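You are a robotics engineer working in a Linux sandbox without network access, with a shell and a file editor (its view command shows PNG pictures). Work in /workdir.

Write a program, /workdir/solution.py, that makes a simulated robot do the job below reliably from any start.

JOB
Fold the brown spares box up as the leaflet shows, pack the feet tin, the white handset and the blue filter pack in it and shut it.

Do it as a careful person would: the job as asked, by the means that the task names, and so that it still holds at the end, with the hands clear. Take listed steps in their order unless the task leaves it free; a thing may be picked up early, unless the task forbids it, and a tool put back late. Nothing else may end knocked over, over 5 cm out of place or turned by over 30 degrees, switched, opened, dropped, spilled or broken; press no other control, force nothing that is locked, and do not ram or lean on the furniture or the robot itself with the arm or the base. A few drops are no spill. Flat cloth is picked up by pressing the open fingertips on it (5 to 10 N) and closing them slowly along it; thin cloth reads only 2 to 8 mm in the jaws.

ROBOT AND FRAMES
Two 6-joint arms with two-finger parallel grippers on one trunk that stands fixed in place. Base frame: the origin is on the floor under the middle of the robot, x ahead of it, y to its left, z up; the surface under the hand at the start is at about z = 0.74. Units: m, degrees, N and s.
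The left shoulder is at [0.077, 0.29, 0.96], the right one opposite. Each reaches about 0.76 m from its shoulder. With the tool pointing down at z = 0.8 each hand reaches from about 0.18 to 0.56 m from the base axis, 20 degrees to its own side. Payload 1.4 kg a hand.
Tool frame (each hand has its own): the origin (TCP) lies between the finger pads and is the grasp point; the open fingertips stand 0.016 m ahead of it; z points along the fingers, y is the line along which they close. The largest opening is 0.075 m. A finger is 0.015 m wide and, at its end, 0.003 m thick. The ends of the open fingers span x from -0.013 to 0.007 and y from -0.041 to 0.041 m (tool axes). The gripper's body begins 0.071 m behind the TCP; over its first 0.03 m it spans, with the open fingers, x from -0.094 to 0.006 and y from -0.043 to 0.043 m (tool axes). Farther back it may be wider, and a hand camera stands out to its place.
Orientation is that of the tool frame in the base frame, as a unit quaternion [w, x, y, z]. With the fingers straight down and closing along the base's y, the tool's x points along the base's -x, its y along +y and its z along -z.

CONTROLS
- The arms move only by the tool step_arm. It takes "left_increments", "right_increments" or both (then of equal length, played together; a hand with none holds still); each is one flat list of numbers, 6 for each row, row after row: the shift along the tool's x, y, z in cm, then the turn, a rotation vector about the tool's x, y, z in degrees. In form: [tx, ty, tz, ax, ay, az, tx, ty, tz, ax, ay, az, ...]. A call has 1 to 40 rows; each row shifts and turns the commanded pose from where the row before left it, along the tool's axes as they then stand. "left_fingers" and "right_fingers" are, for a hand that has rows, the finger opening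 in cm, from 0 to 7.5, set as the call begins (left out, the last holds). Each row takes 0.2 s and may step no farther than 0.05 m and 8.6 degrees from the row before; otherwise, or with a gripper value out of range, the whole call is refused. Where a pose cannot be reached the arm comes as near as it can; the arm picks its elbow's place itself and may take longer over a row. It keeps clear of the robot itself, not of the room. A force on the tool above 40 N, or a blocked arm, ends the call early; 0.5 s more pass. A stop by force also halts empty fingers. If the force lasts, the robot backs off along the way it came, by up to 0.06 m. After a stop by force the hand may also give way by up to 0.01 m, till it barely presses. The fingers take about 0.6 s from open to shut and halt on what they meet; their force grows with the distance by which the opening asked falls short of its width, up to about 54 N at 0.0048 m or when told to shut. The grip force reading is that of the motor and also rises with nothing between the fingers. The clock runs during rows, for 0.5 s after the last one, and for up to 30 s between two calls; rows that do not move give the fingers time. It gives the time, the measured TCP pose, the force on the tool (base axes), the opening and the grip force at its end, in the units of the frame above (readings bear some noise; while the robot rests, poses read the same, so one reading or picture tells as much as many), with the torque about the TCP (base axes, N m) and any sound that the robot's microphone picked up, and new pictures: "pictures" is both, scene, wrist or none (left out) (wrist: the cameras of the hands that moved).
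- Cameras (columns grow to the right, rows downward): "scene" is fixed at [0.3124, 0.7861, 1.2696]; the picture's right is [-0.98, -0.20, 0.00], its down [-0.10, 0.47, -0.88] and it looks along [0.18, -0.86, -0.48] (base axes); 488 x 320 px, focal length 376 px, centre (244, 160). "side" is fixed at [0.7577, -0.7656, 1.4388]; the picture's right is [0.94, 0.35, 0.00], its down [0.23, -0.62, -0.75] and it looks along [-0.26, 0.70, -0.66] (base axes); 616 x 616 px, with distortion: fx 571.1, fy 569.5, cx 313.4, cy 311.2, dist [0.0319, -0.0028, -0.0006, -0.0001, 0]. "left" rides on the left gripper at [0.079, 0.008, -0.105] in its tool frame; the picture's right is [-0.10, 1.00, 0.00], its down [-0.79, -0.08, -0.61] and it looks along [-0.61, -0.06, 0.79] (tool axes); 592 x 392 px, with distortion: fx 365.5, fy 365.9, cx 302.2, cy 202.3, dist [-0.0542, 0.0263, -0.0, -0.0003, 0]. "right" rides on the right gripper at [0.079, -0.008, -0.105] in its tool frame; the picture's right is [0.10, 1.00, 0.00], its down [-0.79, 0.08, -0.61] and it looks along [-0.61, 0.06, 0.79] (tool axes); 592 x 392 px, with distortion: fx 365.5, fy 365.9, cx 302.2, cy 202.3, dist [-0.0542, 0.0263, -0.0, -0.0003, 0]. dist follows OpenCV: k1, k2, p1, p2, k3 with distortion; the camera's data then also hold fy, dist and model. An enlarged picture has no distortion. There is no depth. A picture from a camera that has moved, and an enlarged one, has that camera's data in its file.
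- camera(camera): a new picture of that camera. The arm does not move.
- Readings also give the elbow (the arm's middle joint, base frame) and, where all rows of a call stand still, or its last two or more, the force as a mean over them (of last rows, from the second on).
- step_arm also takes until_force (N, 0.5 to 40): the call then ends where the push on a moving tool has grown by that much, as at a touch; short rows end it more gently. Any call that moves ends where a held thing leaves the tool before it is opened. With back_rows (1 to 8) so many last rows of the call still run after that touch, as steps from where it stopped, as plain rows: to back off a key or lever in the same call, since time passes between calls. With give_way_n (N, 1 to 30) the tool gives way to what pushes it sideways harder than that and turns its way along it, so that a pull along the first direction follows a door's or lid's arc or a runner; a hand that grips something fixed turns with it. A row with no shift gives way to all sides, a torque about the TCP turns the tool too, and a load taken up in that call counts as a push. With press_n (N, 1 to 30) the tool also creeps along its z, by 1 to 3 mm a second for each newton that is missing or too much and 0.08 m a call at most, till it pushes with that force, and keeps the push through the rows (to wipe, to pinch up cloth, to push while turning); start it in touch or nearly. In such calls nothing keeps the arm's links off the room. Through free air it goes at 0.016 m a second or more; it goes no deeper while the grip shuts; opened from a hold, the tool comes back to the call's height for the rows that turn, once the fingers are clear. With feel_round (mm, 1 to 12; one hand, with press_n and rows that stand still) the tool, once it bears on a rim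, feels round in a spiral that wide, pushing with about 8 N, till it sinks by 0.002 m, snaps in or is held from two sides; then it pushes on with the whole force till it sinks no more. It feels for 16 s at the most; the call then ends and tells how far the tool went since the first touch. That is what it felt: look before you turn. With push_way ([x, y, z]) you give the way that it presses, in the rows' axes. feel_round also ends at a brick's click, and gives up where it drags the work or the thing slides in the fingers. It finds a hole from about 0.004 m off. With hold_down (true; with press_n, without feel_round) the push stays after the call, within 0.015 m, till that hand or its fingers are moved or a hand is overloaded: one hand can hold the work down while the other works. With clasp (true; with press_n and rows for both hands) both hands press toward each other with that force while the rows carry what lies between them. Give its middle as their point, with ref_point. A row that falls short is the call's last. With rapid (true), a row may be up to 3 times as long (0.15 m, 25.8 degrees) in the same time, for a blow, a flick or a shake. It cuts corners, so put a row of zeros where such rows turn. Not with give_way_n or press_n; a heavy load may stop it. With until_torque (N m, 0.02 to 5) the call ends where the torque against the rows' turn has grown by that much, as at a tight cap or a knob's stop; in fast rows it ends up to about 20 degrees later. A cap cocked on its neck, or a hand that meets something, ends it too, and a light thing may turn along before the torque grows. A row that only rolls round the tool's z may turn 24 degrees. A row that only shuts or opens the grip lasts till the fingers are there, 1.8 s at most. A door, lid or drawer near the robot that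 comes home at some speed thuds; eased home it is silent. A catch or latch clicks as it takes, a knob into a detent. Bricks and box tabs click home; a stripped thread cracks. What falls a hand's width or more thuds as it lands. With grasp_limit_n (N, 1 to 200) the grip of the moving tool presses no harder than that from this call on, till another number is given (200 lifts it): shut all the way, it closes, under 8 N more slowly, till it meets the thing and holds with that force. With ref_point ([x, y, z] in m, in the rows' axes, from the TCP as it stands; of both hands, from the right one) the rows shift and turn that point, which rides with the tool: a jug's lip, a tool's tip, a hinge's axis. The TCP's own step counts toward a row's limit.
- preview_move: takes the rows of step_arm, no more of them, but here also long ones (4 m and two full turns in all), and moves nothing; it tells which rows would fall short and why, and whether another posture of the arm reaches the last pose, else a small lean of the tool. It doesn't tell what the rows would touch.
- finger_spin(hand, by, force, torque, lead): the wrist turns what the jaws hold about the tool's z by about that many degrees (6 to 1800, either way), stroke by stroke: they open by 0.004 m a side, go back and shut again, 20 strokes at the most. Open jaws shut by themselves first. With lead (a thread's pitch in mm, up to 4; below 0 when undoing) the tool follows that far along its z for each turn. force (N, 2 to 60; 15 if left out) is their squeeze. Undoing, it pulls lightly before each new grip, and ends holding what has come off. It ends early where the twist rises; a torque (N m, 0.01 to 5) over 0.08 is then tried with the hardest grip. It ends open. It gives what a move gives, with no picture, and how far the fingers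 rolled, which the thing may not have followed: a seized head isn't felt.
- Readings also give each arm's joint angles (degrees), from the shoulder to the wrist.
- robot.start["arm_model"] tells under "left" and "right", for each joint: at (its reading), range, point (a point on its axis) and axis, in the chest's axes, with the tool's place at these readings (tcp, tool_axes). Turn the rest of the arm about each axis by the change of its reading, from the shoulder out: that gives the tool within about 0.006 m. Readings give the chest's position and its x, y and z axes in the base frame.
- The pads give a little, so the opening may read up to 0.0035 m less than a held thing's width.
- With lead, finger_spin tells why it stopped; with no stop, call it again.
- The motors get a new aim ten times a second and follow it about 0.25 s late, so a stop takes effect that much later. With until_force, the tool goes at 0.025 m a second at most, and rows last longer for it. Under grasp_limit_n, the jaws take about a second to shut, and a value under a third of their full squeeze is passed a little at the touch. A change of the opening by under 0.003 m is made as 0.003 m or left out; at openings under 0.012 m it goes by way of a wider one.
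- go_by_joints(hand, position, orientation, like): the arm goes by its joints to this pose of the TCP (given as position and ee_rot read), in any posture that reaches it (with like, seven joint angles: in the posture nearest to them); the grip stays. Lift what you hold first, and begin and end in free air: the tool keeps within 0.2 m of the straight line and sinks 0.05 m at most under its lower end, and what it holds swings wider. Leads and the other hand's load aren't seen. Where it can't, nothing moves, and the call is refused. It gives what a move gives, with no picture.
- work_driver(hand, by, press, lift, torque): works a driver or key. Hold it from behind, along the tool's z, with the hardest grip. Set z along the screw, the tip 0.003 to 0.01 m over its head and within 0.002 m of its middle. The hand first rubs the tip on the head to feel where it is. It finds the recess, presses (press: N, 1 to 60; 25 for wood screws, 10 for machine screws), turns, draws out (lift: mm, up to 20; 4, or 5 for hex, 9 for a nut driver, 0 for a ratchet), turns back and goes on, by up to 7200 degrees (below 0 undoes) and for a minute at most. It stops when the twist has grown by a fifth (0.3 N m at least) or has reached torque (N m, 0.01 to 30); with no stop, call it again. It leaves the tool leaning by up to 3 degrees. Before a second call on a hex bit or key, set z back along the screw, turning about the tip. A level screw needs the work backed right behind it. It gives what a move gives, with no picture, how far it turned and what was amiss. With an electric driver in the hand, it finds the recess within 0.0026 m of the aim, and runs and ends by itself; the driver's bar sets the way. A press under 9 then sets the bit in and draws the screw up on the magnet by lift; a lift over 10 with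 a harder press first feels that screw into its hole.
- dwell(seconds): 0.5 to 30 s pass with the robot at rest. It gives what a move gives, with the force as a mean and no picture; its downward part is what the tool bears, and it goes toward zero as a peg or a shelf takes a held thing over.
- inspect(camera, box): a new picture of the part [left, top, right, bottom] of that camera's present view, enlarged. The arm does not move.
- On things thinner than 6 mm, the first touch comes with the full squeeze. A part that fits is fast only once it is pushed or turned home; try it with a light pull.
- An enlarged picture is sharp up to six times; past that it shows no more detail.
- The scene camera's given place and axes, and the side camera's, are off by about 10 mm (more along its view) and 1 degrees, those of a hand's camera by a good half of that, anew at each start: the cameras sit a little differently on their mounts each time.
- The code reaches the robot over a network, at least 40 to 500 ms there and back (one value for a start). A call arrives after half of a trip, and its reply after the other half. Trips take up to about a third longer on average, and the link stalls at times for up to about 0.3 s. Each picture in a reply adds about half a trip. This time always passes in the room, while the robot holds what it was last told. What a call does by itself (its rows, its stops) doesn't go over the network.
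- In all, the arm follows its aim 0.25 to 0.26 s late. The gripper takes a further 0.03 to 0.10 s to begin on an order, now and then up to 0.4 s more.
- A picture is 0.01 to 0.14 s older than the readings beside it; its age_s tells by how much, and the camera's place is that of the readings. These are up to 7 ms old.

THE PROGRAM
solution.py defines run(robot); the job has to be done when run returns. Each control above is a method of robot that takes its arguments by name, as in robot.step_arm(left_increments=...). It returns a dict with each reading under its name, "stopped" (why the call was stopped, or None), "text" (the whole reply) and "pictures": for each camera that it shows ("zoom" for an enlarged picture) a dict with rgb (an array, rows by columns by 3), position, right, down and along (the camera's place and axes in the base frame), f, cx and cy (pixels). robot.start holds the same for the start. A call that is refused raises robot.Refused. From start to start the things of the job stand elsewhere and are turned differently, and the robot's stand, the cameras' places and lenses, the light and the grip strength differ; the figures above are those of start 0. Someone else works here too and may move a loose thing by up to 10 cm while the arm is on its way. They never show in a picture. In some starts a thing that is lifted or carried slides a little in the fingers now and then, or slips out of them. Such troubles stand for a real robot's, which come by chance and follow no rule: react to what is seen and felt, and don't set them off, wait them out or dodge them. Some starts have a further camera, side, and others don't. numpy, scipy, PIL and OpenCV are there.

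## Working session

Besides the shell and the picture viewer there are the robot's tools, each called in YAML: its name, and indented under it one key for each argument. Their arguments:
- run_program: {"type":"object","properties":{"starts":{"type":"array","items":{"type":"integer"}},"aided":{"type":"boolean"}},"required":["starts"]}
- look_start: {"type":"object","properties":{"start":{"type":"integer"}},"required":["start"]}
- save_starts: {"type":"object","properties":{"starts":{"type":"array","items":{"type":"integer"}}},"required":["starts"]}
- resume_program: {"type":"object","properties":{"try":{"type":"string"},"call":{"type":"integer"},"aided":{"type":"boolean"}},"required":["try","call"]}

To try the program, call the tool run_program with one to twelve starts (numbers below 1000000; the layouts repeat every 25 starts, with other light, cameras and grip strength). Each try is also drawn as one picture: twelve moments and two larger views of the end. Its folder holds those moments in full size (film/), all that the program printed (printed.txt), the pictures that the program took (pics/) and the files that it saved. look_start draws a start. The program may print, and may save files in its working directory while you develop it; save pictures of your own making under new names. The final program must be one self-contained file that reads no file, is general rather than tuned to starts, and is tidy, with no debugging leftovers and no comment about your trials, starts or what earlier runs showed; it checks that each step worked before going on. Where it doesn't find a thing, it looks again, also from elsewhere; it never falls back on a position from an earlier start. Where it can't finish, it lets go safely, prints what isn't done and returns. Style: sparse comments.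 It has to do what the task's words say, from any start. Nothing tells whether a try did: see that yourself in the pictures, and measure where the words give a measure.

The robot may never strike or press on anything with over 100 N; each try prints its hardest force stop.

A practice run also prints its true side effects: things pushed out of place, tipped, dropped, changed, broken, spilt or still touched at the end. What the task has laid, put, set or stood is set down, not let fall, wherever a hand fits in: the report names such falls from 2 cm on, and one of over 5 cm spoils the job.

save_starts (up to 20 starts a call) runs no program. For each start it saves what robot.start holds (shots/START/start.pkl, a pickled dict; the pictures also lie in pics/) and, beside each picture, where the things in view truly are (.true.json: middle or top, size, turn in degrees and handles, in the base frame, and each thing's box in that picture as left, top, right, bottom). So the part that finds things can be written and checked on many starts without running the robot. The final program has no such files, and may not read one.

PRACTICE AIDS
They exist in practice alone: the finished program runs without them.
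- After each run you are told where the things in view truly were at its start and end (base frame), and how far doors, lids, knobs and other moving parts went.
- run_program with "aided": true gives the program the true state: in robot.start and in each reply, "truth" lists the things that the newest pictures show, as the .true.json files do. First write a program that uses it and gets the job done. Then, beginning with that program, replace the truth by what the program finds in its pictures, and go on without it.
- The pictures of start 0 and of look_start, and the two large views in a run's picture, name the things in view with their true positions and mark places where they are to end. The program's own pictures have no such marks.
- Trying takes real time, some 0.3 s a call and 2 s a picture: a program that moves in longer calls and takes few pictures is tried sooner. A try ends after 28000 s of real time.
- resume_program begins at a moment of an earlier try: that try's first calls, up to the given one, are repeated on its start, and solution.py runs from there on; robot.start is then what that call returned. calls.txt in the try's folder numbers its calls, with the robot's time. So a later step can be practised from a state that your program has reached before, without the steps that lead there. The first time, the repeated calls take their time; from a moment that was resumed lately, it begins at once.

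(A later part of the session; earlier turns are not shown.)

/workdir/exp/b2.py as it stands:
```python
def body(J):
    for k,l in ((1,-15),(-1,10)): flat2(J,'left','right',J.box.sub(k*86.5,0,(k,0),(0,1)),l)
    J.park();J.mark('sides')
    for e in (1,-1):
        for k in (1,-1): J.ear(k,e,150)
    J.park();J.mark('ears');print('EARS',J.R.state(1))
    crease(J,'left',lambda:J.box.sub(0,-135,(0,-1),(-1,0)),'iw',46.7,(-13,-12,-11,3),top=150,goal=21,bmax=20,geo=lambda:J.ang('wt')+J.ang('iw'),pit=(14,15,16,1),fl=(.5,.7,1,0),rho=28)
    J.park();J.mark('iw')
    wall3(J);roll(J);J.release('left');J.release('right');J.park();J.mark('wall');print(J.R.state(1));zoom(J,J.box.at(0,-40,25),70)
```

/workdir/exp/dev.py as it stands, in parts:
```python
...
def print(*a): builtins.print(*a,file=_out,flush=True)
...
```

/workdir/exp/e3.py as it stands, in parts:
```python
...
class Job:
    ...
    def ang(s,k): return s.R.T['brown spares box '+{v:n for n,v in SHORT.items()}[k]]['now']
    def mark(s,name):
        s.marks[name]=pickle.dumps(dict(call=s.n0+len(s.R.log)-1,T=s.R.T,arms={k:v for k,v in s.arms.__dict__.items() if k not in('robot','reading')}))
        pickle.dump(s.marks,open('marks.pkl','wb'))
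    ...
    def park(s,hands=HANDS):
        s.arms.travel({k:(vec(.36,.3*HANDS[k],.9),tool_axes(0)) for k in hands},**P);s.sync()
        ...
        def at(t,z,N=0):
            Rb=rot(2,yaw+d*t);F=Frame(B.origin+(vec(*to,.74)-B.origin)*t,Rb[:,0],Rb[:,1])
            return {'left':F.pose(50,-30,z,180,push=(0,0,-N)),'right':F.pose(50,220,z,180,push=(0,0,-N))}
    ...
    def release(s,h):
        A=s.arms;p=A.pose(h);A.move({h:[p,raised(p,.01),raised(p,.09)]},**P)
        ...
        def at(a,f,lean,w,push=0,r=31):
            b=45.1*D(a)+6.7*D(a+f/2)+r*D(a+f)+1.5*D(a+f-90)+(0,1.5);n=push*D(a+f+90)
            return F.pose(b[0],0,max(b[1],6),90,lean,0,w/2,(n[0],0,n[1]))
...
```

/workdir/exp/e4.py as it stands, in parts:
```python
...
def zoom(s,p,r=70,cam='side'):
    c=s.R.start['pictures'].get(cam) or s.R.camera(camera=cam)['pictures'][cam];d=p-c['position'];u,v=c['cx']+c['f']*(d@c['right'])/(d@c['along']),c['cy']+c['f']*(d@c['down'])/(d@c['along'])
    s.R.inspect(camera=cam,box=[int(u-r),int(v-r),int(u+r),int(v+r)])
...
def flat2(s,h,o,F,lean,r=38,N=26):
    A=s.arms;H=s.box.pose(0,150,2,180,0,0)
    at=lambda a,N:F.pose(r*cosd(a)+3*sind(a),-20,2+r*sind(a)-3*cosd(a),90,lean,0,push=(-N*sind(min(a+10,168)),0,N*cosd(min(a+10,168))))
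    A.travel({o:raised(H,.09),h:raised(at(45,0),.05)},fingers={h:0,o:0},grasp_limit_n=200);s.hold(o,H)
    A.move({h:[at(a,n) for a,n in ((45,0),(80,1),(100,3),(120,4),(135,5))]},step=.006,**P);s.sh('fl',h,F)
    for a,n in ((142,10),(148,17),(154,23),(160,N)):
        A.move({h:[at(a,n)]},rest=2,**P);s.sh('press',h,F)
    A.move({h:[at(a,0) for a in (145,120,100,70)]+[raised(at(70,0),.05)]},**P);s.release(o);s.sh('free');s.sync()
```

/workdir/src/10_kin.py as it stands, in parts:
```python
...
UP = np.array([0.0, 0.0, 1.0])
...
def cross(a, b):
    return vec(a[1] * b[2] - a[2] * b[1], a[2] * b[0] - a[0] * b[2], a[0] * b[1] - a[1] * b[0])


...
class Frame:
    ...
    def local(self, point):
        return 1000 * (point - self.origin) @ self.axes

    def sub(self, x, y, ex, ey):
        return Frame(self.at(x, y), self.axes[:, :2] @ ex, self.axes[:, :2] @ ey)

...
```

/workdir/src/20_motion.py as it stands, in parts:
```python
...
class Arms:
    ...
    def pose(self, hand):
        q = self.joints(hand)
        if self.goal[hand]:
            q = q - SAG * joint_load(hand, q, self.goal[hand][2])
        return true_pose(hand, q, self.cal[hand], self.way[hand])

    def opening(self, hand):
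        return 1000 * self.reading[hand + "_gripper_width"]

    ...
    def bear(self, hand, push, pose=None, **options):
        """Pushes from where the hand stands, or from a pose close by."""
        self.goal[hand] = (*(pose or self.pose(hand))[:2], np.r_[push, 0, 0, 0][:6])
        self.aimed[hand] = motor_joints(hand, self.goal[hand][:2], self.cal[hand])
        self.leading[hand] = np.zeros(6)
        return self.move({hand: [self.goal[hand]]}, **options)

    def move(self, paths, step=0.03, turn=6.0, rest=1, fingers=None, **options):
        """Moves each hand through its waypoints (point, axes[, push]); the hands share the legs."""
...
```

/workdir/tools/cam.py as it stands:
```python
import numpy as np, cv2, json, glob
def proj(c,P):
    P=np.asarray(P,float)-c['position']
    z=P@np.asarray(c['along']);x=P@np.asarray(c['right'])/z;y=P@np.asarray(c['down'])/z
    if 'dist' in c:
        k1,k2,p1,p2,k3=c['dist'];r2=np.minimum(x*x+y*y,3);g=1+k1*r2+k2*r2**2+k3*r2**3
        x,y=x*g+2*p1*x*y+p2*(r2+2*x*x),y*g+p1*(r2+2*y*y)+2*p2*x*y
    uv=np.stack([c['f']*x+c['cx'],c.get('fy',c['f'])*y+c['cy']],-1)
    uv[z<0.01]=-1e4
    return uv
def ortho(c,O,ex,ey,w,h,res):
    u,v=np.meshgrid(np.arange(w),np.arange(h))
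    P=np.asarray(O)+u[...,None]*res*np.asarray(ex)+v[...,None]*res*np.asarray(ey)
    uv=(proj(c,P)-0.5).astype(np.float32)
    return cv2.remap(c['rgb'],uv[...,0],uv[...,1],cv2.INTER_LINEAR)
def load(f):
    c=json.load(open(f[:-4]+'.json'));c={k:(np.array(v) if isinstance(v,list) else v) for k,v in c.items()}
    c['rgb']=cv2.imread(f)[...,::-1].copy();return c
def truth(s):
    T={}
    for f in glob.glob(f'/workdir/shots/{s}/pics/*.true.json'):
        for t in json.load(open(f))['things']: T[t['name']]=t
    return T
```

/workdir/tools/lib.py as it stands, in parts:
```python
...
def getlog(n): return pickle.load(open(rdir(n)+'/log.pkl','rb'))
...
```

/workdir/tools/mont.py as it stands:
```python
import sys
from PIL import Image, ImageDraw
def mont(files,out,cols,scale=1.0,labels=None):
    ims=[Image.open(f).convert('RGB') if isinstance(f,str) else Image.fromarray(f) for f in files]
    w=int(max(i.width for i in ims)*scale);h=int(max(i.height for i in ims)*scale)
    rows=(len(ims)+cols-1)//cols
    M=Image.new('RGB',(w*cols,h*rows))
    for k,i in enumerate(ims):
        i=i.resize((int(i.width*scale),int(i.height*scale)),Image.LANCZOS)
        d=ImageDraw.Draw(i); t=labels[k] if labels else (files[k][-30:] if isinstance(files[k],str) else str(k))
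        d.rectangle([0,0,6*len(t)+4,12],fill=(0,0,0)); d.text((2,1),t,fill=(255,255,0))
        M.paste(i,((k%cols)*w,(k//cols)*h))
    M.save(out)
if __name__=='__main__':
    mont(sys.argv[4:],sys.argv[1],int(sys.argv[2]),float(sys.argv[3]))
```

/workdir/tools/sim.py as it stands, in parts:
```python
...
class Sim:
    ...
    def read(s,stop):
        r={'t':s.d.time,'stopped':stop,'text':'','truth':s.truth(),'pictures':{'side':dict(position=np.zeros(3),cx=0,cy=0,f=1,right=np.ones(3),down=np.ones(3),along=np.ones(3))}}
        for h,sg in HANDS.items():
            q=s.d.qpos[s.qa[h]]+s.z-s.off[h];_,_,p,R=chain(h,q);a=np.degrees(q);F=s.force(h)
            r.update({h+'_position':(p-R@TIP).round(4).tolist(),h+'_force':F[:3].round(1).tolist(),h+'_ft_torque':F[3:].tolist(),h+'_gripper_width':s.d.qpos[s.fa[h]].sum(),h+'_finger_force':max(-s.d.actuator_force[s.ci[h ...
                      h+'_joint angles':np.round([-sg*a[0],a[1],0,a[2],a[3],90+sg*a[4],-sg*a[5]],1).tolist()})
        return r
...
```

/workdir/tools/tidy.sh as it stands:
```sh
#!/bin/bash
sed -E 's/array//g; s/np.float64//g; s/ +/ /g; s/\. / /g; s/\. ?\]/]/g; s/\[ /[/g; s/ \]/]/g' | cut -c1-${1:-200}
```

View /workdir/start0/pics/000_side.png

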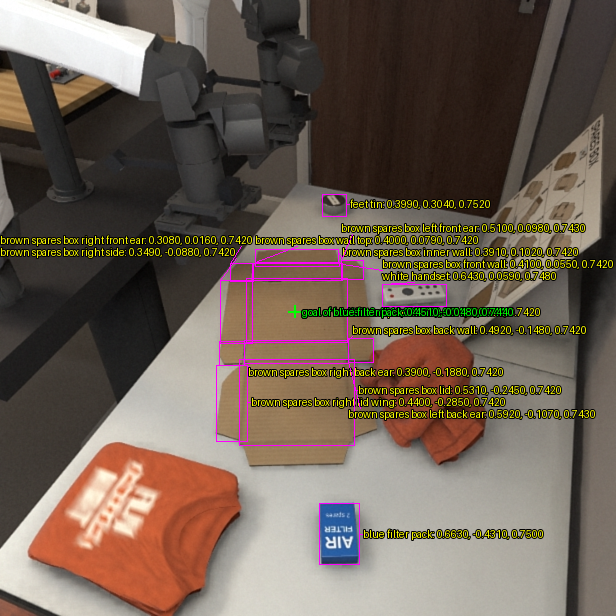

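```bash
cd /workdir; cat tools/sim.py tools/dry.py tools/resume.py tools/last.sh tools/lib.py tools/build.sh tools/sweep.py; tools/last.sh 40
```

```text
"""My own rough stand-in for the robot and the box, for cheap dry runs."""
import mujoco,numpy as np,cv2
from scipy.spatial import ConvexHull
from scipy.spatial.transform import Rotation
K={};exec(open('/workdir/src/10_kin.py').read(),K)
chain,solve_joints,TIP,LINKS,FLANGE=K['chain'],K['solve_joints'],K['TIP'],K['LINKS'],K['FLANGE']
HANDS={'left':1,'right':-1}
f=lambda v:' '.join('%.6g'%x for x in np.ravel(v))
rect=lambda a,b,c,d:[(a,c),(b,c),(b,d),(a,d)]
def panels():
    P=[('base',None,(0,0),None,0,[rect(-86.5,86.5,-79,86.5),rect(-86.5,86.5,-86.5,-84),rect(-29.3,29.3,-84,-79),rect(66,86.5,-84,-79),rect(-86.5,-66,-84,-79)])]
    for k,n in((1,'right'),(-1,'left')):
        m=lambda L:[[(k*x,y) for x,y in L]]
        P+=[(n+' side','base',(k*86.5,0),(0,-k,0),.169,m(rect(86.5,131.6,-83.2,83.2))),
            (n+' front ear',n+' side',(k*110,-83.2),(-1,0,0),.04,m([(89.9,-83.2),(129.7,-83.2),(129.7,-124),(119.6,-143.5),(89.9,-143.5)])),
            (n+' back ear',n+' side',(k*110,83.2),(1,0,0),.04,m([(89.9,83.2),(129.7,83.2),(129.7,115.7),(119.7,134.8),(89.9,134.8)])),
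            (n+' lid wing','lid',(k*82.1,213),(0,-k,0),.15,m([(82.1,137.8),(96.3,143),(107,157),(118.7,178),(118.7,273.7),(82.1,287.8)]))]
    P+=[('front wall','base',(0,-86.5),(-1,0,0),.173,[rect(-88,88,-131.6,-86.5)]),('wall top','front wall',(0,-131.6),(-1,0,0),.168,[rect(-84,84,-138.3,-131.6)]),
        ('inner wall','wall top',(0,-138.3),(-1,0,0),.167,[[(-83.5,-138.3),(83.5,-138.3),(80.8,-181.7),(-80.8,-181.7)],rect(31.5,63.5,-184.6,-181.7),rect(-63.5,-31.5,-184.6,-181.7)]),
        ('back wall','base',(0,86.5),(1,0,0),.173,[rect(-86.5,86.5,86.5,131.7)]),('lid','back wall',(0,131.7),(1,0,0),.165,[rect(-82.1,82.1,131.7,294.6)]),
        ('lid flap','lid',(0,294.6),(1,0,0),.153,[[(-76.8,294.6),(76.8,294.6),(65.4,331.4),(-65.4,331.4)]])]
    return P
class Refused(Exception): pass
class Sim:
    Refused=Refused
    def __init__(s,box=(.451,-.047,-158),items=None,seed=0,mu=(.5,.5,1.2),err=0,edge=.27,pre={},ref=.008,imp='.95 .99 .001',opt='cone="elliptic" impratio="10"'):
        s.rng=rng=np.random.default_rng(seed);s.P=P=panels();assets=[];s.pad={}
        def mesh(V): assets.append(f'<mesh name="m{len(assets)}" vertex="{f(V)}"/>');return f'type="mesh" mesh="m{len(assets)-1}"'
        def body(p,o):
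            n,_,h,ax,_,polys=p;h=np.array(h)/1000
            x=f'<body name="{n}" pos="{f(np.r_[h-o,0])}"><joint name="{n}" axis="{f(ax)}" range="-2 3.13" armature="{2e-4*p[4]}" damping="{.012*p[4]}" frictionloss="{.07*p[4]}" solreffriction=".004 1" solimpfriction=".9999 .9999 .001"/>' if ax else f'<body name="base" pos="{box[0]} {box[1]} .7415" euler="0 0 {np.radians(box[2])}"><freejoint/>'
            for q in polys:
                q=np.array(q)/1000-h;lo,hi=q.min(0),q.max(0)
                g=f'type="box" pos="{f(np.r_[(lo+hi)/2,0])}" size="{f(np.r_[(hi-lo)/2,.0015])}"' if len({*np.round(q[:,0],5)})==2 and len({*np.round(q[:,1],5)})==2 else mesh([[*v,z] for v in q for z in(-.0015,.0015)])
                x+=f'<geom {g} density="200" friction="{mu[0]}" rgba=".75 .58 .38 1"/>'
            return x+''.join(body(c,h) for c in P if c[1]==n)+'</body>'
        X=body(P[0],np.zeros(2));act=eq=''
        s.items=items or {'feet tin':(.399,.304,0),'white handset':(.643,.059,117),'blue filter pack':(.663,-.431,-158)}
        s.size={'feet tin':(.055,.055,.024),'white handset':(.038,.115,.017),'blue filter pack':(.045,.07,.02)}
        for (n,(x,y,a)),c in zip(s.items.items(),('.5 .5 .5','1 1 1','.1 .2 .7')):
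            z=np.array(s.size[n])/2;X+=f'<body name="{n}" pos="{x} {y} {.74+z[2]}" euler="0 0 {np.radians(a)}"><freejoint/><geom type="{"cylinder" if "tin" in n else "box"}" size="{f(z[1:] if "tin" in n else z)}" mass=".05" friction=".5" rgba="{c} 1"/></body>'
        for h,sg in HANDS.items():
            pos=K['arm_base'](h)
            for j in range(6):
                X+=f'<body name="{h}{j}" pos="{f(pos)}" gravcomp="1"><joint name="{h}{j}" axis="{f(np.eye(3)[K["JOINT_AXES"][j]])}" armature="{.032 if j<3 else .004}" damping="{(6,6,5,1.2,.6,.6)[j]}" frictionloss="{(.46,2,1.24,.42,.18,.19)[j]*(1+.12*err*rng.normal())}" solreffriction=".004 1" solimpfriction=".999 .9999 .001"/><inertial pos="{f(LINKS[j]/2)}" mass="{(.3,1.2,.85,.4,.4,.6)[j]}" diaginertia=".002 .002 .002"/>'
                pos=LINKS[j];act+=f'<position joint="{h}{j}" kp="{(75,75,75,20,11,11)[j]}"/>'
            X+=f'<body name="{h}tool" pos="{f(pos)}" xyaxes="{f(FLANGE.T[:2])}" gravcomp="1" childclass="hand"><geom type="box" pos="-.045 0 -.09" size=".05 .043 .014"/><geom type="box" pos="-.045 0 -.15" size=".029 .029 .05"/><geom type="box" pos=".087 0 -.133" size=".014 .014 .014"/>'
            for k in(1,-1):
                X+=f'<body name="{h}f{k}" gravcomp="1"><joint name="{h}f{k}" type="slide" axis="0 {k} 0" range="0 .0375" armature=".3" damping="30"/>'
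                S=[(0,-6,2),(27,-33,6.5),(70,-92,23)]
                for a,b in zip(S,S[1:]): X+=f'<geom {mesh(np.array([(x,k*y,-z) for z,x0,t in(a,b) for x,y in((6,0),(6,t),(x0,0),(x0,min(t,5)))])/1000)}/>'
                X+='</body>';act+=f'<position joint="{h}f{k}" kp="22500" forcerange="-54 54"/>'
            X+='</body>'*7;eq+=f'<joint joint1="{h}f1" joint2="{h}f-1" solref=".004 1" solimp=".99 .999 .001"/>'
        s.m=m=mujoco.MjModel.from_xml_string(f'''<mujoco><compiler angle="radian"/><option timestep=".002" integrator="implicitfast" {opt}><flag multiccd="enable"/></option>
        <default><geom solref="{ref} 1" solimp="{imp}"/><default class="hand"><geom contype="2" conaffinity="1" mass=".01" friction="{mu[2]}" rgba=".25 .25 .25 1"/></default></default><asset>{"".join(assets)}</asset>
        <worldbody><geom type="plane" pos="0 0 .74" size="1 1 1" friction="{mu[1]}"/>{X}</worldbody><equality>{eq}</equality><actuator>{act}</actuator></mujoco>''')
        s.d=d=mujoco.MjData(m);J=lambda n:m.joint(n)
        s.qa={h:np.array([J(f'{h}{j}').qposadr[0] for j in range(6)]) for h in HANDS};s.fa={h:[J(f'{h}f{k}').qposadr[0] for k in(1,-1)] for h in HANDS};s.ci={'left':0,'right':8}
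        s.hq=np.array([J(p[0]).qposadr[0] for p in P[1:]]);s.hj=np.array([J(p[0]).id for p in P[1:]]);s.My=.8*np.array([p[4] for p in P[1:]]);s.peak=np.full(14,.21)
        s.z=np.array([0,0,np.pi/2,0,0,0]);s.cmd={};s.w={h:.075 for h in HANDS};s.wn=dict(s.w);s.aim={};s.queue={h:[] for h in HANDS}
        s.off={h:err*np.radians(rng.normal(size=6)*[.1,.1,.1,.2,.2,.5]) for h in HANDS}
        for h,sg in HANDS.items():
            s.cmd[h]=(np.array([.33,.15*sg,.951]),np.diag([-1.,1,-1]));q=s.ik(h);d.qpos[s.qa[h]]=q-s.z;d.qpos[s.fa[h]]=.0375;s.aim[h]=q;d.ctrl[s.ci[h]:s.ci[h]+6]=q-s.z
        for i,p in enumerate(P[1:]):
            for n,v in pre.items():
                if p[0].endswith(n): s.peak[i]=np.radians(v);m.qpos_spring[s.hq[i]]=.57*(s.peak[i]-.21);d.qpos[s.hq[i]]=.6*(s.peak[i]-.21)
        s.shots=[];s.calls=0;s.watch=None;s.run(.2);s.start=s.read(None)
    def ik(s,h,pose=None): p,R=pose or s.cmd[h];return solve_joints(h,p+R@TIP,R)+s.off[h]
    def force(s,h):
        q=s.d.qpos[s.qa[h]]+s.z;P,A,p,R=chain(h,q);a=s.m.joint(h+'0').dofadr[0];t=s.d.qfrc_constraint[a:a+6].copy();d=s.d
        for j in range(6): t[j]-=.75*d.efc_force[(d.efc_type==1)&(d.efc_id==a+j)].sum()
        return np.linalg.solve(np.c_[np.cross(A,p-P),A],t)
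    def run(s,T):
        m,d=s.m,s.d
        for i in range(round(T/.02)):
            for h in HANDS:
                c=s.ci[h]
                if s.queue[h]: s.aim[h]=s.queue[h].pop(0)
                d.ctrl[c:c+6]=s.aim[h]-s.z;s.wn[h]+=np.clip(s.w[h]-s.wn[h],-.0025 if m.actuator_forcerange[c+6,0]<-53 else -.0012,.0025);d.ctrl[c+6:c+8]=s.wn[h]/2
            q=d.qpos[s.hq];s.peak=np.maximum(s.peak,abs(q));span=.21+.43*(s.peak-.21)
            m.qpos_spring[s.hq]=np.clip(m.qpos_spring[s.hq],q-span,q+span);m.jnt_stiffness[s.hj]=s.My/span
            mujoco.mj_step(m,d,10)
        if s.watch: s.watch(s)
    def poses(s,h,rows):
        p,R=s.cmd[h];out=[]
        for r in np.reshape(rows,(-1,6)):
            if np.linalg.norm(r[:3])>5 or np.linalg.norm(r[3:])>8.6: raise Refused('row too long')
            p,R=p+R@r[:3]/100,R@K['exp_rot'](np.radians(r[3:]));out.append((p,R))
        return out
    def preview_move(s,**k):
        for h in HANDS:
            for pose in s.poses(h,k.get(h+'_increments',[])):
                q=s.ik(h,pose)
                if (q<K['JOINT_LOW']-.02).any() or (q>K['JOINT_HIGH']+.02).any(): return {'text':f'{h} hand would fall short {np.degrees(q)}','stopped':None}
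        return {'text':'every row is in reach','stopped':None}
    def step_arm(s,pictures=None,grasp_limit_n=None,**k):
        W={h:s.poses(h,k[h+'_increments']) for h in HANDS if h+'_increments' in k};stop=None
        for h in W:
            q=s.ik(h);s.queue[h]=[q]*8
            for pose in W[h]: q1=s.ik(h,pose);s.queue[h]+=list(np.linspace(q,q1,11)[1:]);q=q1
            s.cmd[h]=pose;s.m.dof_frictionloss[s.m.joint(h+'1').dofadr[0]]=75*K['friction_band'](h,q)[1]
            if h+'_fingers' in k:
                if not 0<=k[h+'_fingers']<=7.5: raise Refused('fingers')
                s.w[h]=k[h+'_fingers']/100 or -.005;s.wn[h]=np.clip(s.wn[h],s.d.qpos[s.fa[h]].sum()-.005,1)
            if grasp_limit_n: s.m.actuator_forcerange[s.ci[h]+6:s.ci[h]+8,0]=-min(54,grasp_limit_n)
        for i in range(2*len(W[h])+5):
            s.run(.1)
            if any(np.linalg.norm(s.force(h)[:3])>40 for h in W):
                stop='force limit'
                for h in HANDS:
                    q=s.d.qpos[s.qa[h]]+s.z;s.queue[h]=[q];_,_,p,R=chain(h,q-s.off[h]);s.cmd[h]=(p-R@TIP,R)
                s.run(.5);break
        r=s.read(stop);s.run(.1);return r
    def dwell(s,seconds): s.run(seconds);return s.read(None)
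    def inspect(s,**k): s.snap();return {'pictures':{},'truth':s.truth()}
    camera=inspect
    def truth(s):
        T=[]
        for n,b in[('brown spares box','base')]+[(n,n) for n in s.items]:
            B=s.d.body(b);R=B.xmat.reshape(3,3);T.append(dict(name=n,centre=B.xpos.round(3).tolist(),yaw=round(np.degrees(np.arctan2(R[1,0],R[0,0]))),tilt=round(np.degrees(np.arccos(min(R[2,2],1)))),size=s.size.get(n)))
        return T+[dict(name='brown spares box '+p[0],now=np.degrees(s.d.qpos[a]),pivot=s.d.body(p[0]).xpos.round(3).tolist()) for p,a in zip(s.P[1:],s.hq)]
    def read(s,stop):
        r={'t':s.d.time,'stopped':stop,'text':'','truth':s.truth(),'pictures':{'side':dict(position=np.zeros(3),cx=0,cy=0,f=1,right=np.ones(3),down=np.ones(3),along=np.ones(3))}}
        for h,sg in HANDS.items():
            q=s.d.qpos[s.qa[h]]+s.z-s.off[h];_,_,p,R=chain(h,q);a=np.degrees(q);F=s.force(h)
            r.update({h+'_position':(p-R@TIP).round(4).tolist(),h+'_force':F[:3].round(1).tolist(),h+'_ft_torque':F[3:].tolist(),h+'_gripper_width':s.d.qpos[s.fa[h]].sum(),h+'_finger_force':max(-s.d.actuator_force[s.ci[h]+6],0),
                      h+'_joint angles':np.round([-sg*a[0],a[1],0,a[2],a[3],90+sg*a[4],-sg*a[5]],1).tolist()})
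        return r
    def contacts(s,least=.3):
        out={};F=np.zeros(6)
        for i,c in enumerate(s.d.contact):
            mujoco.mj_contactForce(s.m,s.d,i,F);n=tuple(s.m.body(s.m.geom_bodyid[g]).name for g in c.geom);out[n]=out.get(n,0)+F[0]
        return {'|'.join(n):round(float(v),1) for n,v in out.items() if v>least and n[0]!='world'}
    def snap(s,eye=(.5,-.35,.4),at=(0,0,.02),fl=800,size=(400,300)):
        m,d=s.m,s.d;B=d.body('base');Rb=B.xmat.reshape(3,3);at=B.xpos+Rb@at;eye=at+Rb@eye;z=K['unit'](at-eye);x=K['unit'](np.cross(z,(0,0,1)));C=np.array([x,np.cross(z,x),z])
        im=np.full((size[1],size[0],3),215,np.uint8);zb=np.full(im.shape[:2],9.);U=np.stack([*np.meshgrid((np.arange(size[0])-size[0]/2)/fl,(np.arange(size[1])-size[1]/2)/fl),np.ones(zb.shape)],-1)
        for g in range(1,m.ngeom):
            if m.geom_type[g]==7: a=m.mesh_vertadr[m.geom_dataid[g]];V=m.mesh_vert[a:a+m.mesh_vertnum[m.geom_dataid[g]]]
            elif m.geom_type[g]==6: V=(np.array(list(np.ndindex(2,2,2)))*2-1)*m.geom_size[g]
            else: V=np.array([(np.cos(t),np.sin(t),k) for t in np.arange(16)*np.pi/8 for k in(1,-1)])*m.geom_size[g][[0,0,1]]
            V=(d.geom_xpos[g]+V@d.geom_xmat[g].reshape(3,3).T-eye)@C.T
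            if V[:,2].min()<.03: continue
            H=ConvexHull(V)
            for t,e in zip(H.simplices,H.equations):
                if e[3]<=0: continue
                k=cv2.fillConvexPoly(np.zeros(zb.shape,np.uint8),np.round(16*(V[t,:2]/V[t,2:]*fl+np.array(size)/2)).astype(np.int32),1,shift=4).nonzero()
                Z=np.clip(-e[3]/(U[k]@e[:3]+1e-12),V[t,2].min(),V[t,2].max());ok=Z<zb[k];k=(k[0][ok],k[1][ok]);zb[k]=Z[ok];im[k]=255*m.geom_rgba[g,:3]*(.65+.35*(e[:3]@C)@(.3,.5,.8))
        s.shots.append(im);return im
import sys,os,time,runpy
sys.path.insert(0,'/workdir/tools')
from sim import *
from mont import mont
os.makedirs('/tmp/dry',exist_ok=True);os.chdir('/tmp/dry')
S=eval('Sim(%s)'%(sys.argv[1] if len(sys.argv)>1 else ''));t=time.time()
runpy.run_path('/workdir/solution.py',dict(SIM=S))['run'](S)
if S.shots: mont(S.shots[-12:],'/workdir/view/m.png',min(4,len(S.shots)))
os.system("cat /tmp/dry/out.txt | /workdir/tools/tidy.sh");print('sim',round(S.d.time),'s in',round(time.time()-t))
import sys,glob,pickle
d=sorted(glob.glob(f'/workdir/runs/{sys.argv[1]}*'))[-1]
m=pickle.load(open(d+'/marks.pkl','rb'))[sys.argv[2]]
print('STATE=',repr(m));print(d.split('/')[-1],'call',pickle.loads(m)['call'],file=sys.stderr)
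#!/bin/bash
d=$(ls -d /workdir/runs/${3}*/ | sort -V | tail -1); echo $d; tail -${1:-70} $d/out.txt | /workdir/tools/tidy.sh $2
import sys,glob,pickle,json
sys.path.insert(0,'/workdir/tools')
for _f in sorted(glob.glob('/workdir/src/[0-8]*.py')): exec(compile(open(_f).read(),_f,'exec'))
np.set_printoptions(precision=2,suppress=True,linewidth=200)
from mont import mont
from cam import load,truth
def q2R(q): return Rotation.from_quat([q[1],q[2],q[3],q[0]]).as_matrix()
def rdir(n): return sorted(glob.glob(f'/workdir/runs/{n}*'))[-1]
def getlog(n): return pickle.load(open(rdir(n)+'/log.pkl','rb'))
def rpose(r,h): R=q2R(r[h+'_ee_rot']);return np.array(r[h+'_position'])+R@TIP,R
#!/bin/bash
cd /workdir; cat src/[0-8]*.py exp/dev.py - > solution.py; python3 -m py_compile solution.py
"""sweep.py 'expr giving list of (simkwargs, globals)': dry-runs solution.py for each, prints the last lines."""
import sys,os,runpy,itertools,multiprocessing as mp
sys.path.insert(0,'/workdir/tools')
from sim import *
def one(a):
    i,(k,g)=a;d=f'/tmp/dry{i}';os.makedirs(d,exist_ok=True);os.chdir(d);S=Sim(**k)
    runpy.run_path('/workdir/solution.py',dict(SIM=S,**g))['run'](S)
    return ' | '.join(l.strip() for l in open('out.txt') if l.startswith('>') or 'Error' in l or 'Failed' in l)
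L=eval(sys.argv[1])
with mp.Pool(2) as p:
    for i,r in enumerate(p.imap(one,enumerate(L))): print(i,L[i][1].get('TAG',''),r[:200],flush=True)
/workdir/runs/041_start0/
10 fl [-24.7 -19.4 30.5] w0 [4.3 -0.5 3.9] box=0.368,0.028,178 sR=135 sL=81 feR=-1 feL=1 beR=-1 beL=1 wR=86 wL=87 fl=94
12 press [-27 -19.7 28.3] w0 [5.7 -1.4 9.6] sR=139 feR=-4 beR=-4
14 press [-28.8 -19.4 26.4] w0 [6.8 -0.1 17.3] sR=144 feR=-13 beR=-13
16 press [-30.7 -18.7 23.7] w0 [7.9 -0.8 26.4] sR=148 feR=-25 beR=-25
18 press [-31.3 -19.8 19.5] w0 [6.4 0 29.1] sR=152 feR=-37 beR=-38
22 free sR=89 feR=-21 beR=-21
 return self.send({h: c + c[-1:] * rest for h, c in commands.items()}, **options)
 ~~~~~~~~~^^^^^^^^^^^^^^^^^^^^^^^^^^^^^^^^^^^^^^^^^^^^^^^^^^^^^^^^^^^^^^^^
 File "solution.py", line 256, in send
 raise Failed(check)
<run_path>.Failed: left hand would fall short: row 6, 7, 8, 9 (row 6: the arm would meet the other arm; short by 0.016 m and 0.0 degrees; no clear posture reaches the last pose from here; it does with
```

```bash
cd /workdir; sed -i 's/A=s.arms;H=s.box.pose(0,150,2,180,0,0)/A=s.arms;H=s.box.pose(0,185,2,180,0,-15)/' exp/e4.py; (python3 tools/resume.py 030 sides; cat exp/e3.py exp/e4.py exp/b2.py) | tools/build.sh
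```

```text
030_start0 call 420
```

resume_program:
  try: "030_start0"
  call: 420
  aided: true

```text
start 0: the program ran to its end; ended at 691 s after 264 calls; force stops 0; side effects: none; picture: runs/042_start0/film.png
truly, at the start (base frame, m): brown spares box middle [0.451, -0.047, 0.742], turned -158.0 degrees; feet tin middle [0.399, 0.304, 0.752], turned -49.0 degrees; brown spares box inside top [0.451, -0.048, 0.744], turned -158.0 degrees; white handset middle [0.643, 0.059, 0.748], turned 117.0 degrees; blue filter pack middle [0.663, -0.431, 0.75], turned -158.0 degrees; brown spares box right back ear middle [0.39, -0.188, 0.742], turned to -0.0 degrees (shut 90.0, open 0.0); brown spares box inner wall middle [0.391, 0.102, 0.742], turned to -0.0 degrees (shut 90.0, open 0.0); brown spares box right side middle [0.349, -0.088, 0.742], turned to 0.1 degrees (shut 90.0, open 0.0); brown spares box wall top middle [0.4, 0.079, 0.742], turned to -0.0 degrees (shut 90.0, open 0.0); brown spares box right front ear middle [0.308, 0.016, 0.742], turned to 0.0 degrees (shut 90.0, open 0.0); brown spares box front wall middle [0.41, 0.055, 0.742], turned to -0.0 degrees (shut 90.0, open 0.0); brown spares box right lid wing middle [0.44, -0.285, 0.742], turned to 0.0 degrees (shut 90.0, open 0.0); brown spares box back wall middle [0.492, -0.148, 0.742], turned to 0.0 degrees (shut 90.0, open 0.0); brown spares box left front ear middle [0.51, 0.098, 0.743], turned to -0.0 degrees (shut 90.0, open 0.0); brown spares box lid middle [0.531, -0.245, 0.742], turned to -0.0 degrees (shut 90.0, open 0.0); brown spares box left back ear middle [0.592, -0.107, 0.743], turned to -0.0 degrees (shut 90.0, open 0.0)
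truly, at the end (base frame, m): brown spares box middle [0.37, 0.036, 0.742], turned 179.0 degrees; feet tin middle [0.399, 0.304, 0.752], turned -49.0 degrees; brown spares box inside top [0.37, 0.035, 0.743], turned 179.0 degrees; white handset middle [0.643, 0.059, 0.748], turned 117.0 degrees; blue filter pack middle [0.663, -0.431, 0.75], turned -158.0 degrees; brown spares box lid flap middle [0.363, -0.257, 0.76], turned to 93.9 degrees (shut 90.0, open 0.0); brown spares box wall top middle [0.373, 0.15, 0.78], turned to 51.3 degrees (shut 90.0, open 0.0); brown spares box inner wall middle [0.372, 0.128, 0.789], turned to 62.8 degrees (shut 90.0, open 0.0); brown spares box lid middle [0.365, -0.177, 0.742], turned to -0.0 degrees (shut 90.0, open 0.0); brown spares box left lid wing middle [0.448, -0.182, 0.759], turned to 87.3 degrees (shut 90.0, open 0.0); brown spares box right lid wing middle [0.281, -0.178, 0.759], turned to 85.7 degrees (shut 90.0, open 0.0); brown spares box front wall middle [0.373, 0.137, 0.759], turned to 51.1 degrees (shut 90.0, open 0.0); brown spares box right front ear middle [0.314, 0.123, 0.765], turned to 85.8 degrees (shut 90.0, open 0.0); brown spares box left front ear middle [0.431, 0.12, 0.765], turned to 86.4 degrees (shut 90.0, open 0.0); folded orange t-shirt middle [0.433, -0.508, 0.771], turned -89.0 degrees; folded orange t-shirt middle [0.431, -0.505, 0.75], turned -91.0 degrees
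truly, parts that move: brown spares box right back ear turns from 90 (shut) to 0 (open) degrees: -0 at the start, -41.5 to 147.4 on the way, 78.1 at the end; brown spares box inner wall turns from 90 (shut) to 0 (open) degrees: -0 at the start, -0.1 to 109.7 on the way, 62.8 at the end; brown spares box right side turns from 90 (shut) to 0 (open) degrees: 0.1 at the start, 0.1 to 152.9 on the way, 88.3 at the end; brown spares box wall top turns from 90 (shut) to 0 (open) degrees: -0 at the start, -0 to 97.5 on the way, 51.3 at the end; brown spares box right front ear turns from 90 (shut) to 0 (open) degrees: 0 at the start, -41.1 to 149.5 on the way, 85.8 at the end; brown spares box front wall turns from 90 (shut) to 0 (open) degrees: -0 at the start, -0.1 to 92.1 on the way, 51.1 at the end; brown spares box right lid wing turns from 90 (shut) to 0 (open) degrees: 0 at the start, 0 to 85.7 on the way, 85.7 at the end; brown spares box back wall turns from 90 (shut) to 0 (open) degrees: 0 at the start, 0 to 0 on the way, 0 at the end
```

```bash
cd /workdir; tools/last.sh 90
```

```text
/workdir/runs/042_start0/
10 fl [-24.9 -19.7 30.1] w0 [5.2 -2.1 4.1] box=0.368,0.028,178 sR=135 sL=81 feR=-1 feL=1 beR=-1 beL=1 wR=86 wL=87 fl=94
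12 press [-27.1 -20 28] w0 [5.5 -1.4 8.6] sR=139 feR=-5 beR=-5
14 press [-28.5 -20 26] w0 [6.9 0.7 16.9] sR=144 feR=-13 beR=-13
16 press [-30.4 -19.4 23.5] w0 [8.4 0.1 25.6] sR=148 feR=-25 beR=-25
18 press [-31 -20.4 19.1] w0 [6.9 -0.7 28.7] sR=152 feR=-37 beR=-38
22 free sR=89 feR=-21 beR=-21
32 fl [-19.3 -23.1 26.9] w0 [5.4 1.7 2.1] sL=135 feL=0 beL=0
34 press [-20.4 -22.6 27.1] w0 [6.6 -0.8 6.1] sL=138 feL=-4 beL=-4
36 press [-21.8 -21.6 25.6] w0 [6.6 0.3 14.3] sL=142 feL=-10 beL=-10
38 press [-24.2 -22.6 23.1] w0 [6 1.1 20.2] sL=146 feL=-19 beL=-19
40 press [-27.3 -24.6 16.1] w0 [3.6 -1.2 29.6] sL=150 feL=-29 beL=-29
44 free sL=88 feL=-14 beL=-14
ear [68.9 -3.7 -21.5 23.6 42.7 60 -11.1 20.6] 34.983670316032814
58 60 [28.6 21.3 24.3] w0 [-3.3 1 1.3] sR=87 beR=58
60 150 [21.5 -28.6 21.1] w0 [1.7 -1.4 -0.9] sR=84 beR=147
62 free beR=78
ear [-180 0 -15 0 45 180 0 10] 42.06796713052643
76 60 [28 22.6 19.3] w0 [-3.4 -0.3 -0.7] beL=59
78 150 [20.8 -26.7 25.3] w0 [4.5 4 1.4] sL=75 beL=162
80 free beL=86
ear [75 -2.9 -14.1 3.6 49.4 182.8 -1.1 -15.6] 26.051853725911293
94 60 [33.2 27.4 24.7] w0 [-3.1 2.1 1] sR=89 feR=58
96 150 [24.6 -31.9 20.9] w0 [3.7 -0.8 -0.7] sR=86 feR=150
98 free sR=84 feR=80
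ear [-180 0 -15 0 45 180 0 -10] 31.87133871211151
112 60 [32.1 28.2 19.8] w0 [-3.2 0.2 -0.7] sL=88 feL=59
114 150 [23 -25.7 24.4] w0 [3.3 2.2 1.3] sL=77 feL=163
116 free feL=86
EARS box=0.368,0.028,178 sR=84 sL=77 feR=80 feL=86 beR=78 beL=86 wR=86 wL=87 fl=94
crease iw [-12 15 90 48.9]
130 shut [-17.5 -9.9 5.7] w67 [3 -0 22] box=0.369,0.031,178
132 roll [-13.2 -12.9 6.9] w59 [-1 1 26] wt=18 iw=27
138 free [-16.3 -9.5 15.3] w75 [0 0 -2] wt=4 iw=8
146 shut [-17.5 -12.9 5.3] w68 [0 -1 21] box=0.369,0.034,178 feR=79
148 roll [-16.6 -14.8 6.2] w59 [-1 -1 28] wt=21 iw=38
154 free [-16.7 -11.8 16.3] w75 [-1 -0 -2] feR=76 wt=5 iw=14
162 shut [-17.1 -11.3 5.6] w66 [1 -2 20] box=0.369,0.037,178
164 roll [-14.6 -13.7 7.2] w53 [-1 -0 27] wt=17 iw=52
170 free [-15.8 -11.2 15.8] w75 [0 0 -1] wt=6 iw=22
wall [9.7 40.4 178 0.6 -23.3] 25.347437759254753
186 w [80.4 -15.5 16.9] w24 [0.7 0.7 1.2] beL=85
188 w [77.2 -15.8 19.6] w3 [3.7 -0.2 5.3] wt=7 iw=30
190 w [1.9 -16.6 80.6] w3 [4.3 -1.9 -0.3] sR=81 feR=88 feL=87 fw=80 wt=8 iw=19
192 w [54.4 -15.7 61.6] w3 [0.3 0.5 1.3] feR=80 feL=86 fw=40 wt=5 iw=18
194 w [50.7 -16.3 63.2] w26 [0.2 1 1] 
196 w [37.3 -15.1 34.1] w26 [-0.5 0.6 1.3] 
198 w [37.3 -15 33.9] w3 [2 -0.7 4] fw=42 wt=10 iw=12
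202 w [47.8 -15.9 5.2] w3 [1.8 -0.8 4.4] fw=0 wt=98
206 w [49.9 -15.3 5.9] w7 [-0 -1.3 7.4] wt=76 iw=28
208 w [49.2 -14.7 6] w3 [-0.2 -0.9 9.7] wt=88 iw=24
210 w [49 -14.8 5.9] w3 [0.2 -1.8 9] 
212 w [41.1 -14.8 28.2] w3 [-0.5 3.2 -1.8] fw=31 wt=61 iw=14
214 w [38.6 -16.9 27.7] w30 [0.2 1 1.7] fw=22 wt=52 iw=18
216 w [26.7 -16 88.2] w30 [0.5 0.3 -1.7] iw=20
234 w [-10 -16.6 60.4] w75 [5.2 2.3 -0.7] feR=85 beL=76 fw=69
> up 81 85 69 52 20
236 w [-7.8 -16.7 59.3] w64 [1.9 0.3 0.4] feR=86 beL=75 fw=74
238 w [-5.1 -16.5 56.6] w50 [2.1 -0.3 1.7] feR=87 feL=87 fw=78 wt=51
240 w [-9.2 -17.3 51.3] w45 [1.9 -0.7 -1.3] sL=78 feR=88 feL=93 fw=82 wt=52 iw=22
> on 81 88 82 52 22
242 w [-15.7 -17.9 48] w45 [2.7 -1.7 17.2] sR=83 sL=83 feR=107 feL=106 fw=92 wt=47 iw=47
> dn 83 107 92 47 47
244 w [-15.6 -17.7 42.7] w37 [0.4 0.2 23.7] sR=84 sL=84 feR=104 feL=103 wt=35 iw=70
246 w [-9.8 -21.8 4.3] w27 [-1.5 1.8 8.9] box=0.370,0.037,178 sR=87 sL=87 feR=89 feL=89 fw=88 wt=63 iw=91
248 w [-8.5 -22.1 3.9] w25 [-1.1 1.2 3.6] feR=90 wt=64 iw=95
250 w [-7.7 -22.1 3.8] w23 [-2.7 2.3 3.6] feL=90 wt=66 iw=96
252 w [-1.6 -21.4 4] w8 [-2.7 1.2 1] box=0.370,0.036,178 sR=88 sL=88 fw=90 wt=70 iw=110
> hard 88 90 90 70 110
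256 open [6.5 -22.6 5.1] w70 [0.5 1.4 -0.4] box=0.370,0.036,179 iw=108
> open 88 90 90 70 108
box=0.370,0.036,179 sR=88 sL=88 feR=86 feL=86 beR=78 beL=75 fw=51 wt=51 iw=63 wR=86 wL=87 fl=94
```

```bash
cd /workdir; cat > /tmp/a.py <<'E'
exec(open('/workdir/tools/lib.py').read())
L=getlog('042')
for i,(n,k,r) in enumerate(L):
    if i>=250 and n!='preview_move':
        T={t['name'][17:]:t.get('now') for t in r.get('truth',[]) if 'wall' in t['name']}
        print(i,n,[x for x in k],r['t'],T, [x for x in r if x not in L[0][2]])
print(L[252][2]['text'][:1500])
E
python3 /tmp/a.py; ls runs/042_start0/pics | tail -12
```

```text
250 step_arm ['left_increments', 'grasp_limit_n', 'pictures', 'left_fingers'] 676.6 {'inner wall': 95.5, 'front wall': 88.5, 'wall top': 65.7, 'back wall': 0.0} ['left_mean force', 'right_mean force']
252 step_arm ['left_increments', 'grasp_limit_n', 'pictures', 'left_fingers'] 678.3 {'front wall': 90.1, 'inner wall': 109.7, 'wall top': 70.5, 'back wall': 0.0} ['left_mean force', 'right_mean force']
254 step_arm ['left_increments'] 679.8 {'front wall': 90.0, 'inner wall': 109.7, 'wall top': 70.5, 'back wall': 0.0} []
256 step_arm ['left_increments', 'pictures', 'left_fingers'] 681.8 {'front wall': 89.7, 'inner wall': 108.3, 'wall top': 69.7, 'back wall': 0.0} ['left_mean force', 'right_mean force']
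258 step_arm ['left_increments', 'pictures'] 684.1 {'wall top': 69.7, 'back wall': 0.0, 'inner wall': 108.2, 'front wall': 89.7} []
260 step_arm ['right_increments', 'pictures'] 686.8 {'inner wall': 62.8, 'wall top': 51.3, 'front wall': 51.1, 'back wall': 0.0} []
262 step_arm ['left_increments', 'right_increments', 'pictures'] 690.1 {'wall top': 51.3, 'inner wall': 62.8, 'front wall': 51.1} []
720_scene.json
720_scene.png
722_scene.json
722_scene.png
724_scene.json
724_scene.png
726_scene.json
726_scene.png
727_side.json
727_side.png
728_zoom.json
728_zoom.pngTraceback (most recent call last):
  File "/tmp/a.py", line 6, in <module>
    print(i,n,[x for x in k],r['t'],T, [x for x in r if x not in L[0][2]])
                             ~^^^^^
KeyError: 't'
```

```bash
cd /workdir; python3 - <<'E'
exec(open('/workdir/tools/lib.py').read())
ims=[cv2.imread(f'runs/042_start0/pics/{n}_scene.png')[...,::-1] for n in (720,722,724)]
mont([cv2.resize(i[130:290,130:330],None,fx=2.2,fy=2.2,interpolation=cv2.INTER_CUBIC) for i in ims],'view/m.png',3)
E
```

```text
(no output)
```

View /workdir/view/m.png

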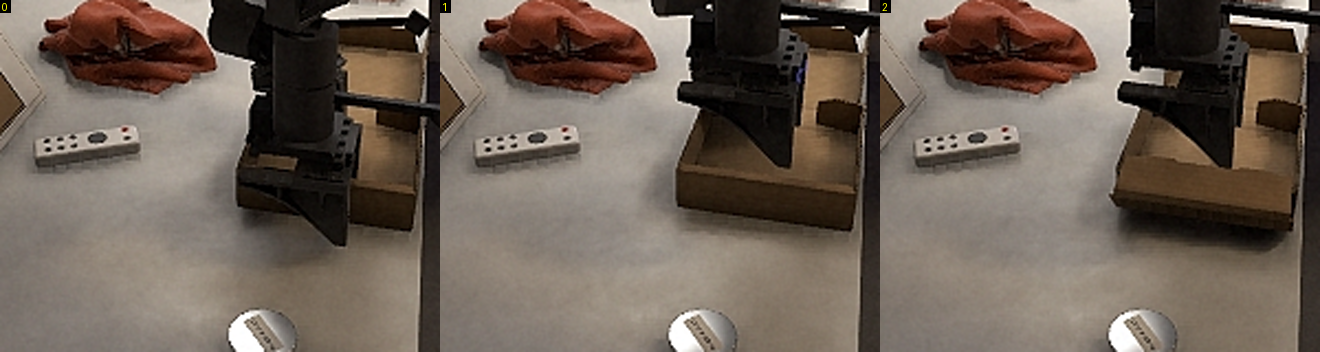

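```bash
cd /workdir; cat > /tmp/a.py <<'E'
exec(open('/workdir/tools/lib.py').read())
L=getlog('042')
for i in (252,258):
    for t in L[i][2]['truth']:
        if t['name'].endswith(('front wall','wall top','inner wall','box','right front ear','inside')): print(i,{k:v for k,v in t.items() if k not in('box','boxes','camera')})
print(L[252][2]['text'][:200]); print(L[258][2]['right_force'],L[258][2]['right_position'])
E
python3 /tmp/a.py
```

```text
252 {'name': 'brown spares box', 'centre': [0.37, 0.036, 0.741], 'size': [0.173, 0.173, 0.003], 'yaw': 178.0, 'tilt': 0, 'foot_top_z': [0.74, 0.743]}
252 {'name': 'brown spares box inside', 'top': [0.37, 0.035, 0.743], 'size': [0.146, 0.136], 'yaw': 178.0}
252 {'name': 'brown spares box front wall', 'centre': [0.372, 0.123, 0.764], 'moves': 'turns', 'axis': [1.0, -0.03, 0.0], 'pivot': [0.372, 0.123, 0.742], 'now': 90.1, 'shut_open': [90.0, 0.0]}
252 {'name': 'brown spares box inner wall', 'centre': [0.372, 0.117, 0.767], 'handles': [[0.372, 0.117, 0.752]], 'moves': 'turns', 'axis': [1.0, -0.03, 0.0], 'pivot': [0.372, 0.117, 0.789], 'now': 109.7, 'shut_open': [90.0, 0.0]}
252 {'name': 'brown spares box wall top', 'centre': [0.372, 0.12, 0.788], 'moves': 'turns', 'axis': [1.0, -0.03, 0.0], 'pivot': [0.372, 0.123, 0.787], 'now': 70.5, 'shut_open': [90.0, 0.0]}
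252 {'name': 'brown spares box right front ear', 'centre': [0.314, 0.121, 0.765], 'handles': [[0.336, 0.121, 0.761]], 'moves': 'turns', 'axis': [0.03, 0.0, -1.0], 'pivot': [0.285, 0.122, 0.765], 'now': 89.6, 'shut_open': [90.0, 0.0]}
258 {'name': 'brown spares box', 'centre': [0.37, 0.036, 0.741], 'size': [0.173, 0.173, 0.003], 'yaw': 179.0, 'tilt': 0, 'foot_top_z': [0.74, 0.743]}
258 {'name': 'brown spares box inside', 'top': [0.37, 0.035, 0.743], 'size': [0.146, 0.136], 'yaw': 179.0}
258 {'name': 'brown spares box wall top', 'centre': [0.372, 0.12, 0.788], 'moves': 'turns', 'axis': [1.0, -0.03, 0.0], 'pivot': [0.372, 0.123, 0.787], 'now': 69.7, 'shut_open': [90.0, 0.0]}
258 {'name': 'brown spares box inner wall', 'centre': [0.372, 0.116, 0.767], 'handles': [[0.372, 0.115, 0.753]], 'moves': 'turns', 'axis': [1.0, -0.03, 0.0], 'pivot': [0.372, 0.117, 0.789], 'now': 108.2, 'shut_open': [90.0, 0.0]}
258 {'name': 'brown spares box front wall', 'centre': [0.372, 0.123, 0.764], 'moves': 'turns', 'axis': [1.0, -0.03, 0.0], 'pivot': [0.372, 0.123, 0.742], 'now': 89.7, 'shut_open': [90.0, 0.0]}
258 {'name': 'brown spares box right front ear', 'centre': [0.314, 0.121, 0.765], 'handles': [[0.336, 0.121, 0.761]], 'moves': 'turns', 'axis': [0.03, 0.0, -1.0], 'pivot': [0.285, 0.122, 0.765], 'now': 89.6, 'shut_open': [90.0, 0.0]}
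t: 678.3
left_position: [0.3502, 0.1218, 0.7595]
left_ee_rot: [-0.006, 0.04, 0.999, -0.006]
left_force: [1.1, -2.7, 1.0]
left_mean force: [1.1, -1.85, 2.26]
left_ft_torque: [-0.09, 0.15, 0.29]
left_gr
[-3.7, -1.2, 18.7] [0.3739, -0.0203, 0.7601]
```

```bash
cd /workdir
cat > /tmp/a.py <<'E'
exec(open('/workdir/tools/lib.py').read())
import re,collections
D=collections.defaultdict(list)
for f in glob.glob('shots/*/pics/*.true.json'):
    T=json.load(open(f));T=T if isinstance(T,list) else T['things']
    for t in T:
        if 'pivot' in t:
            d=np.array(t['centre'])-t['pivot'];D[t['name'][17:]].append((np.linalg.norm(np.cross(d,t['axis'])),t['pivot'][2]))
for k,v in D.items(): print(k,len(v),np.mean(v,0)*(2000,1000))
for n in ('042','040','035','036'):
    for i,(nm,k,r) in enumerate(getlog(n)):
        for l in r.get('text','').split('\n'):
            if re.search('click|sound|heard|thud',l): print(n,i,l)
E
python3 /tmp/a.py
cat > exp/b3.py <<'E'
def body(J):
    A=J.arms;h='left';F=J.box.sub(0,-86.5,(0,-1),(-1,0))
    def rep(t):
        print(t,F.local(A.pose(h)[0]),'w%.1f'%A.opening(h),A.reading['left_finger_force'],np.array(A.reading[h+'_force'])@F.axes,[J.ang(k) for k in('fw','wt','iw','feR','feL')],[l for l in A.reading['text'].split('\n') if 'click' in l])
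    dn=lambda w,z,N:F.pose(1.5,-18,z,90,0,0,-w/2,(0,0,-N),-1)
    A.move({h:[dn(10,6,0)]},fingers={h:0},grasp_limit_n=200,rest=3,**P);rep('hard')
    for w in (4,7,10,13,10,7,10):
        A.move({h:[dn(10,6,0)]},fingers={h:w},rest=3,**P);rep(w)
    A.move({h:[dn(10,6,0)]},fingers={h:40},rest=3,**P);rep('open')
    A.move({h:[dn(10,70,0)]},**P);rep('up')
    A.move({h:[F.pose(-5,0,60,150)]},fingers={h:0},**P);rep('over')
    A.move({h:[F.pose(-5,0,50,150)]},step=.004,**P);rep('on')
    for N in (8,16,24,30):
        A.bear(h,-N*UP,rest=2,**P);rep(N)
    J.release(h);rep('off');J.release('right');J.park();rep('park');J.mark('wall')
    zoom(J,J.box.at(0,-70,15),45)
E
(python3 tools/resume.py 042 clamped; cat exp/e3.py exp/e4.py exp/b3.py) | tools/build.sh
```

```text
back wall 100 [ 45.76 741.2 ]
lid 100 [163.38 741.2 ]
right lid wing 96 [ 34.47 741.21]
right back ear 88 [ 51.04 741.09]
inner wall 84 [ 44.53 741.24]
left lid wing 44 [ 34.39 741.09]
wall top 88 [  7.11 741.23]
left back ear 44 [ 50.48 741.27]
front wall 96 [ 45.41 741.21]
lid flap 64 [ 36.28 741.06]
right front ear 88 [ 56.87 741.14]
right side 92 [ 45.4  741.13]
left side 44 [ 45.26 741.45]
left front ear 68 [ 56.96 741.41]042_start0 call 670
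```

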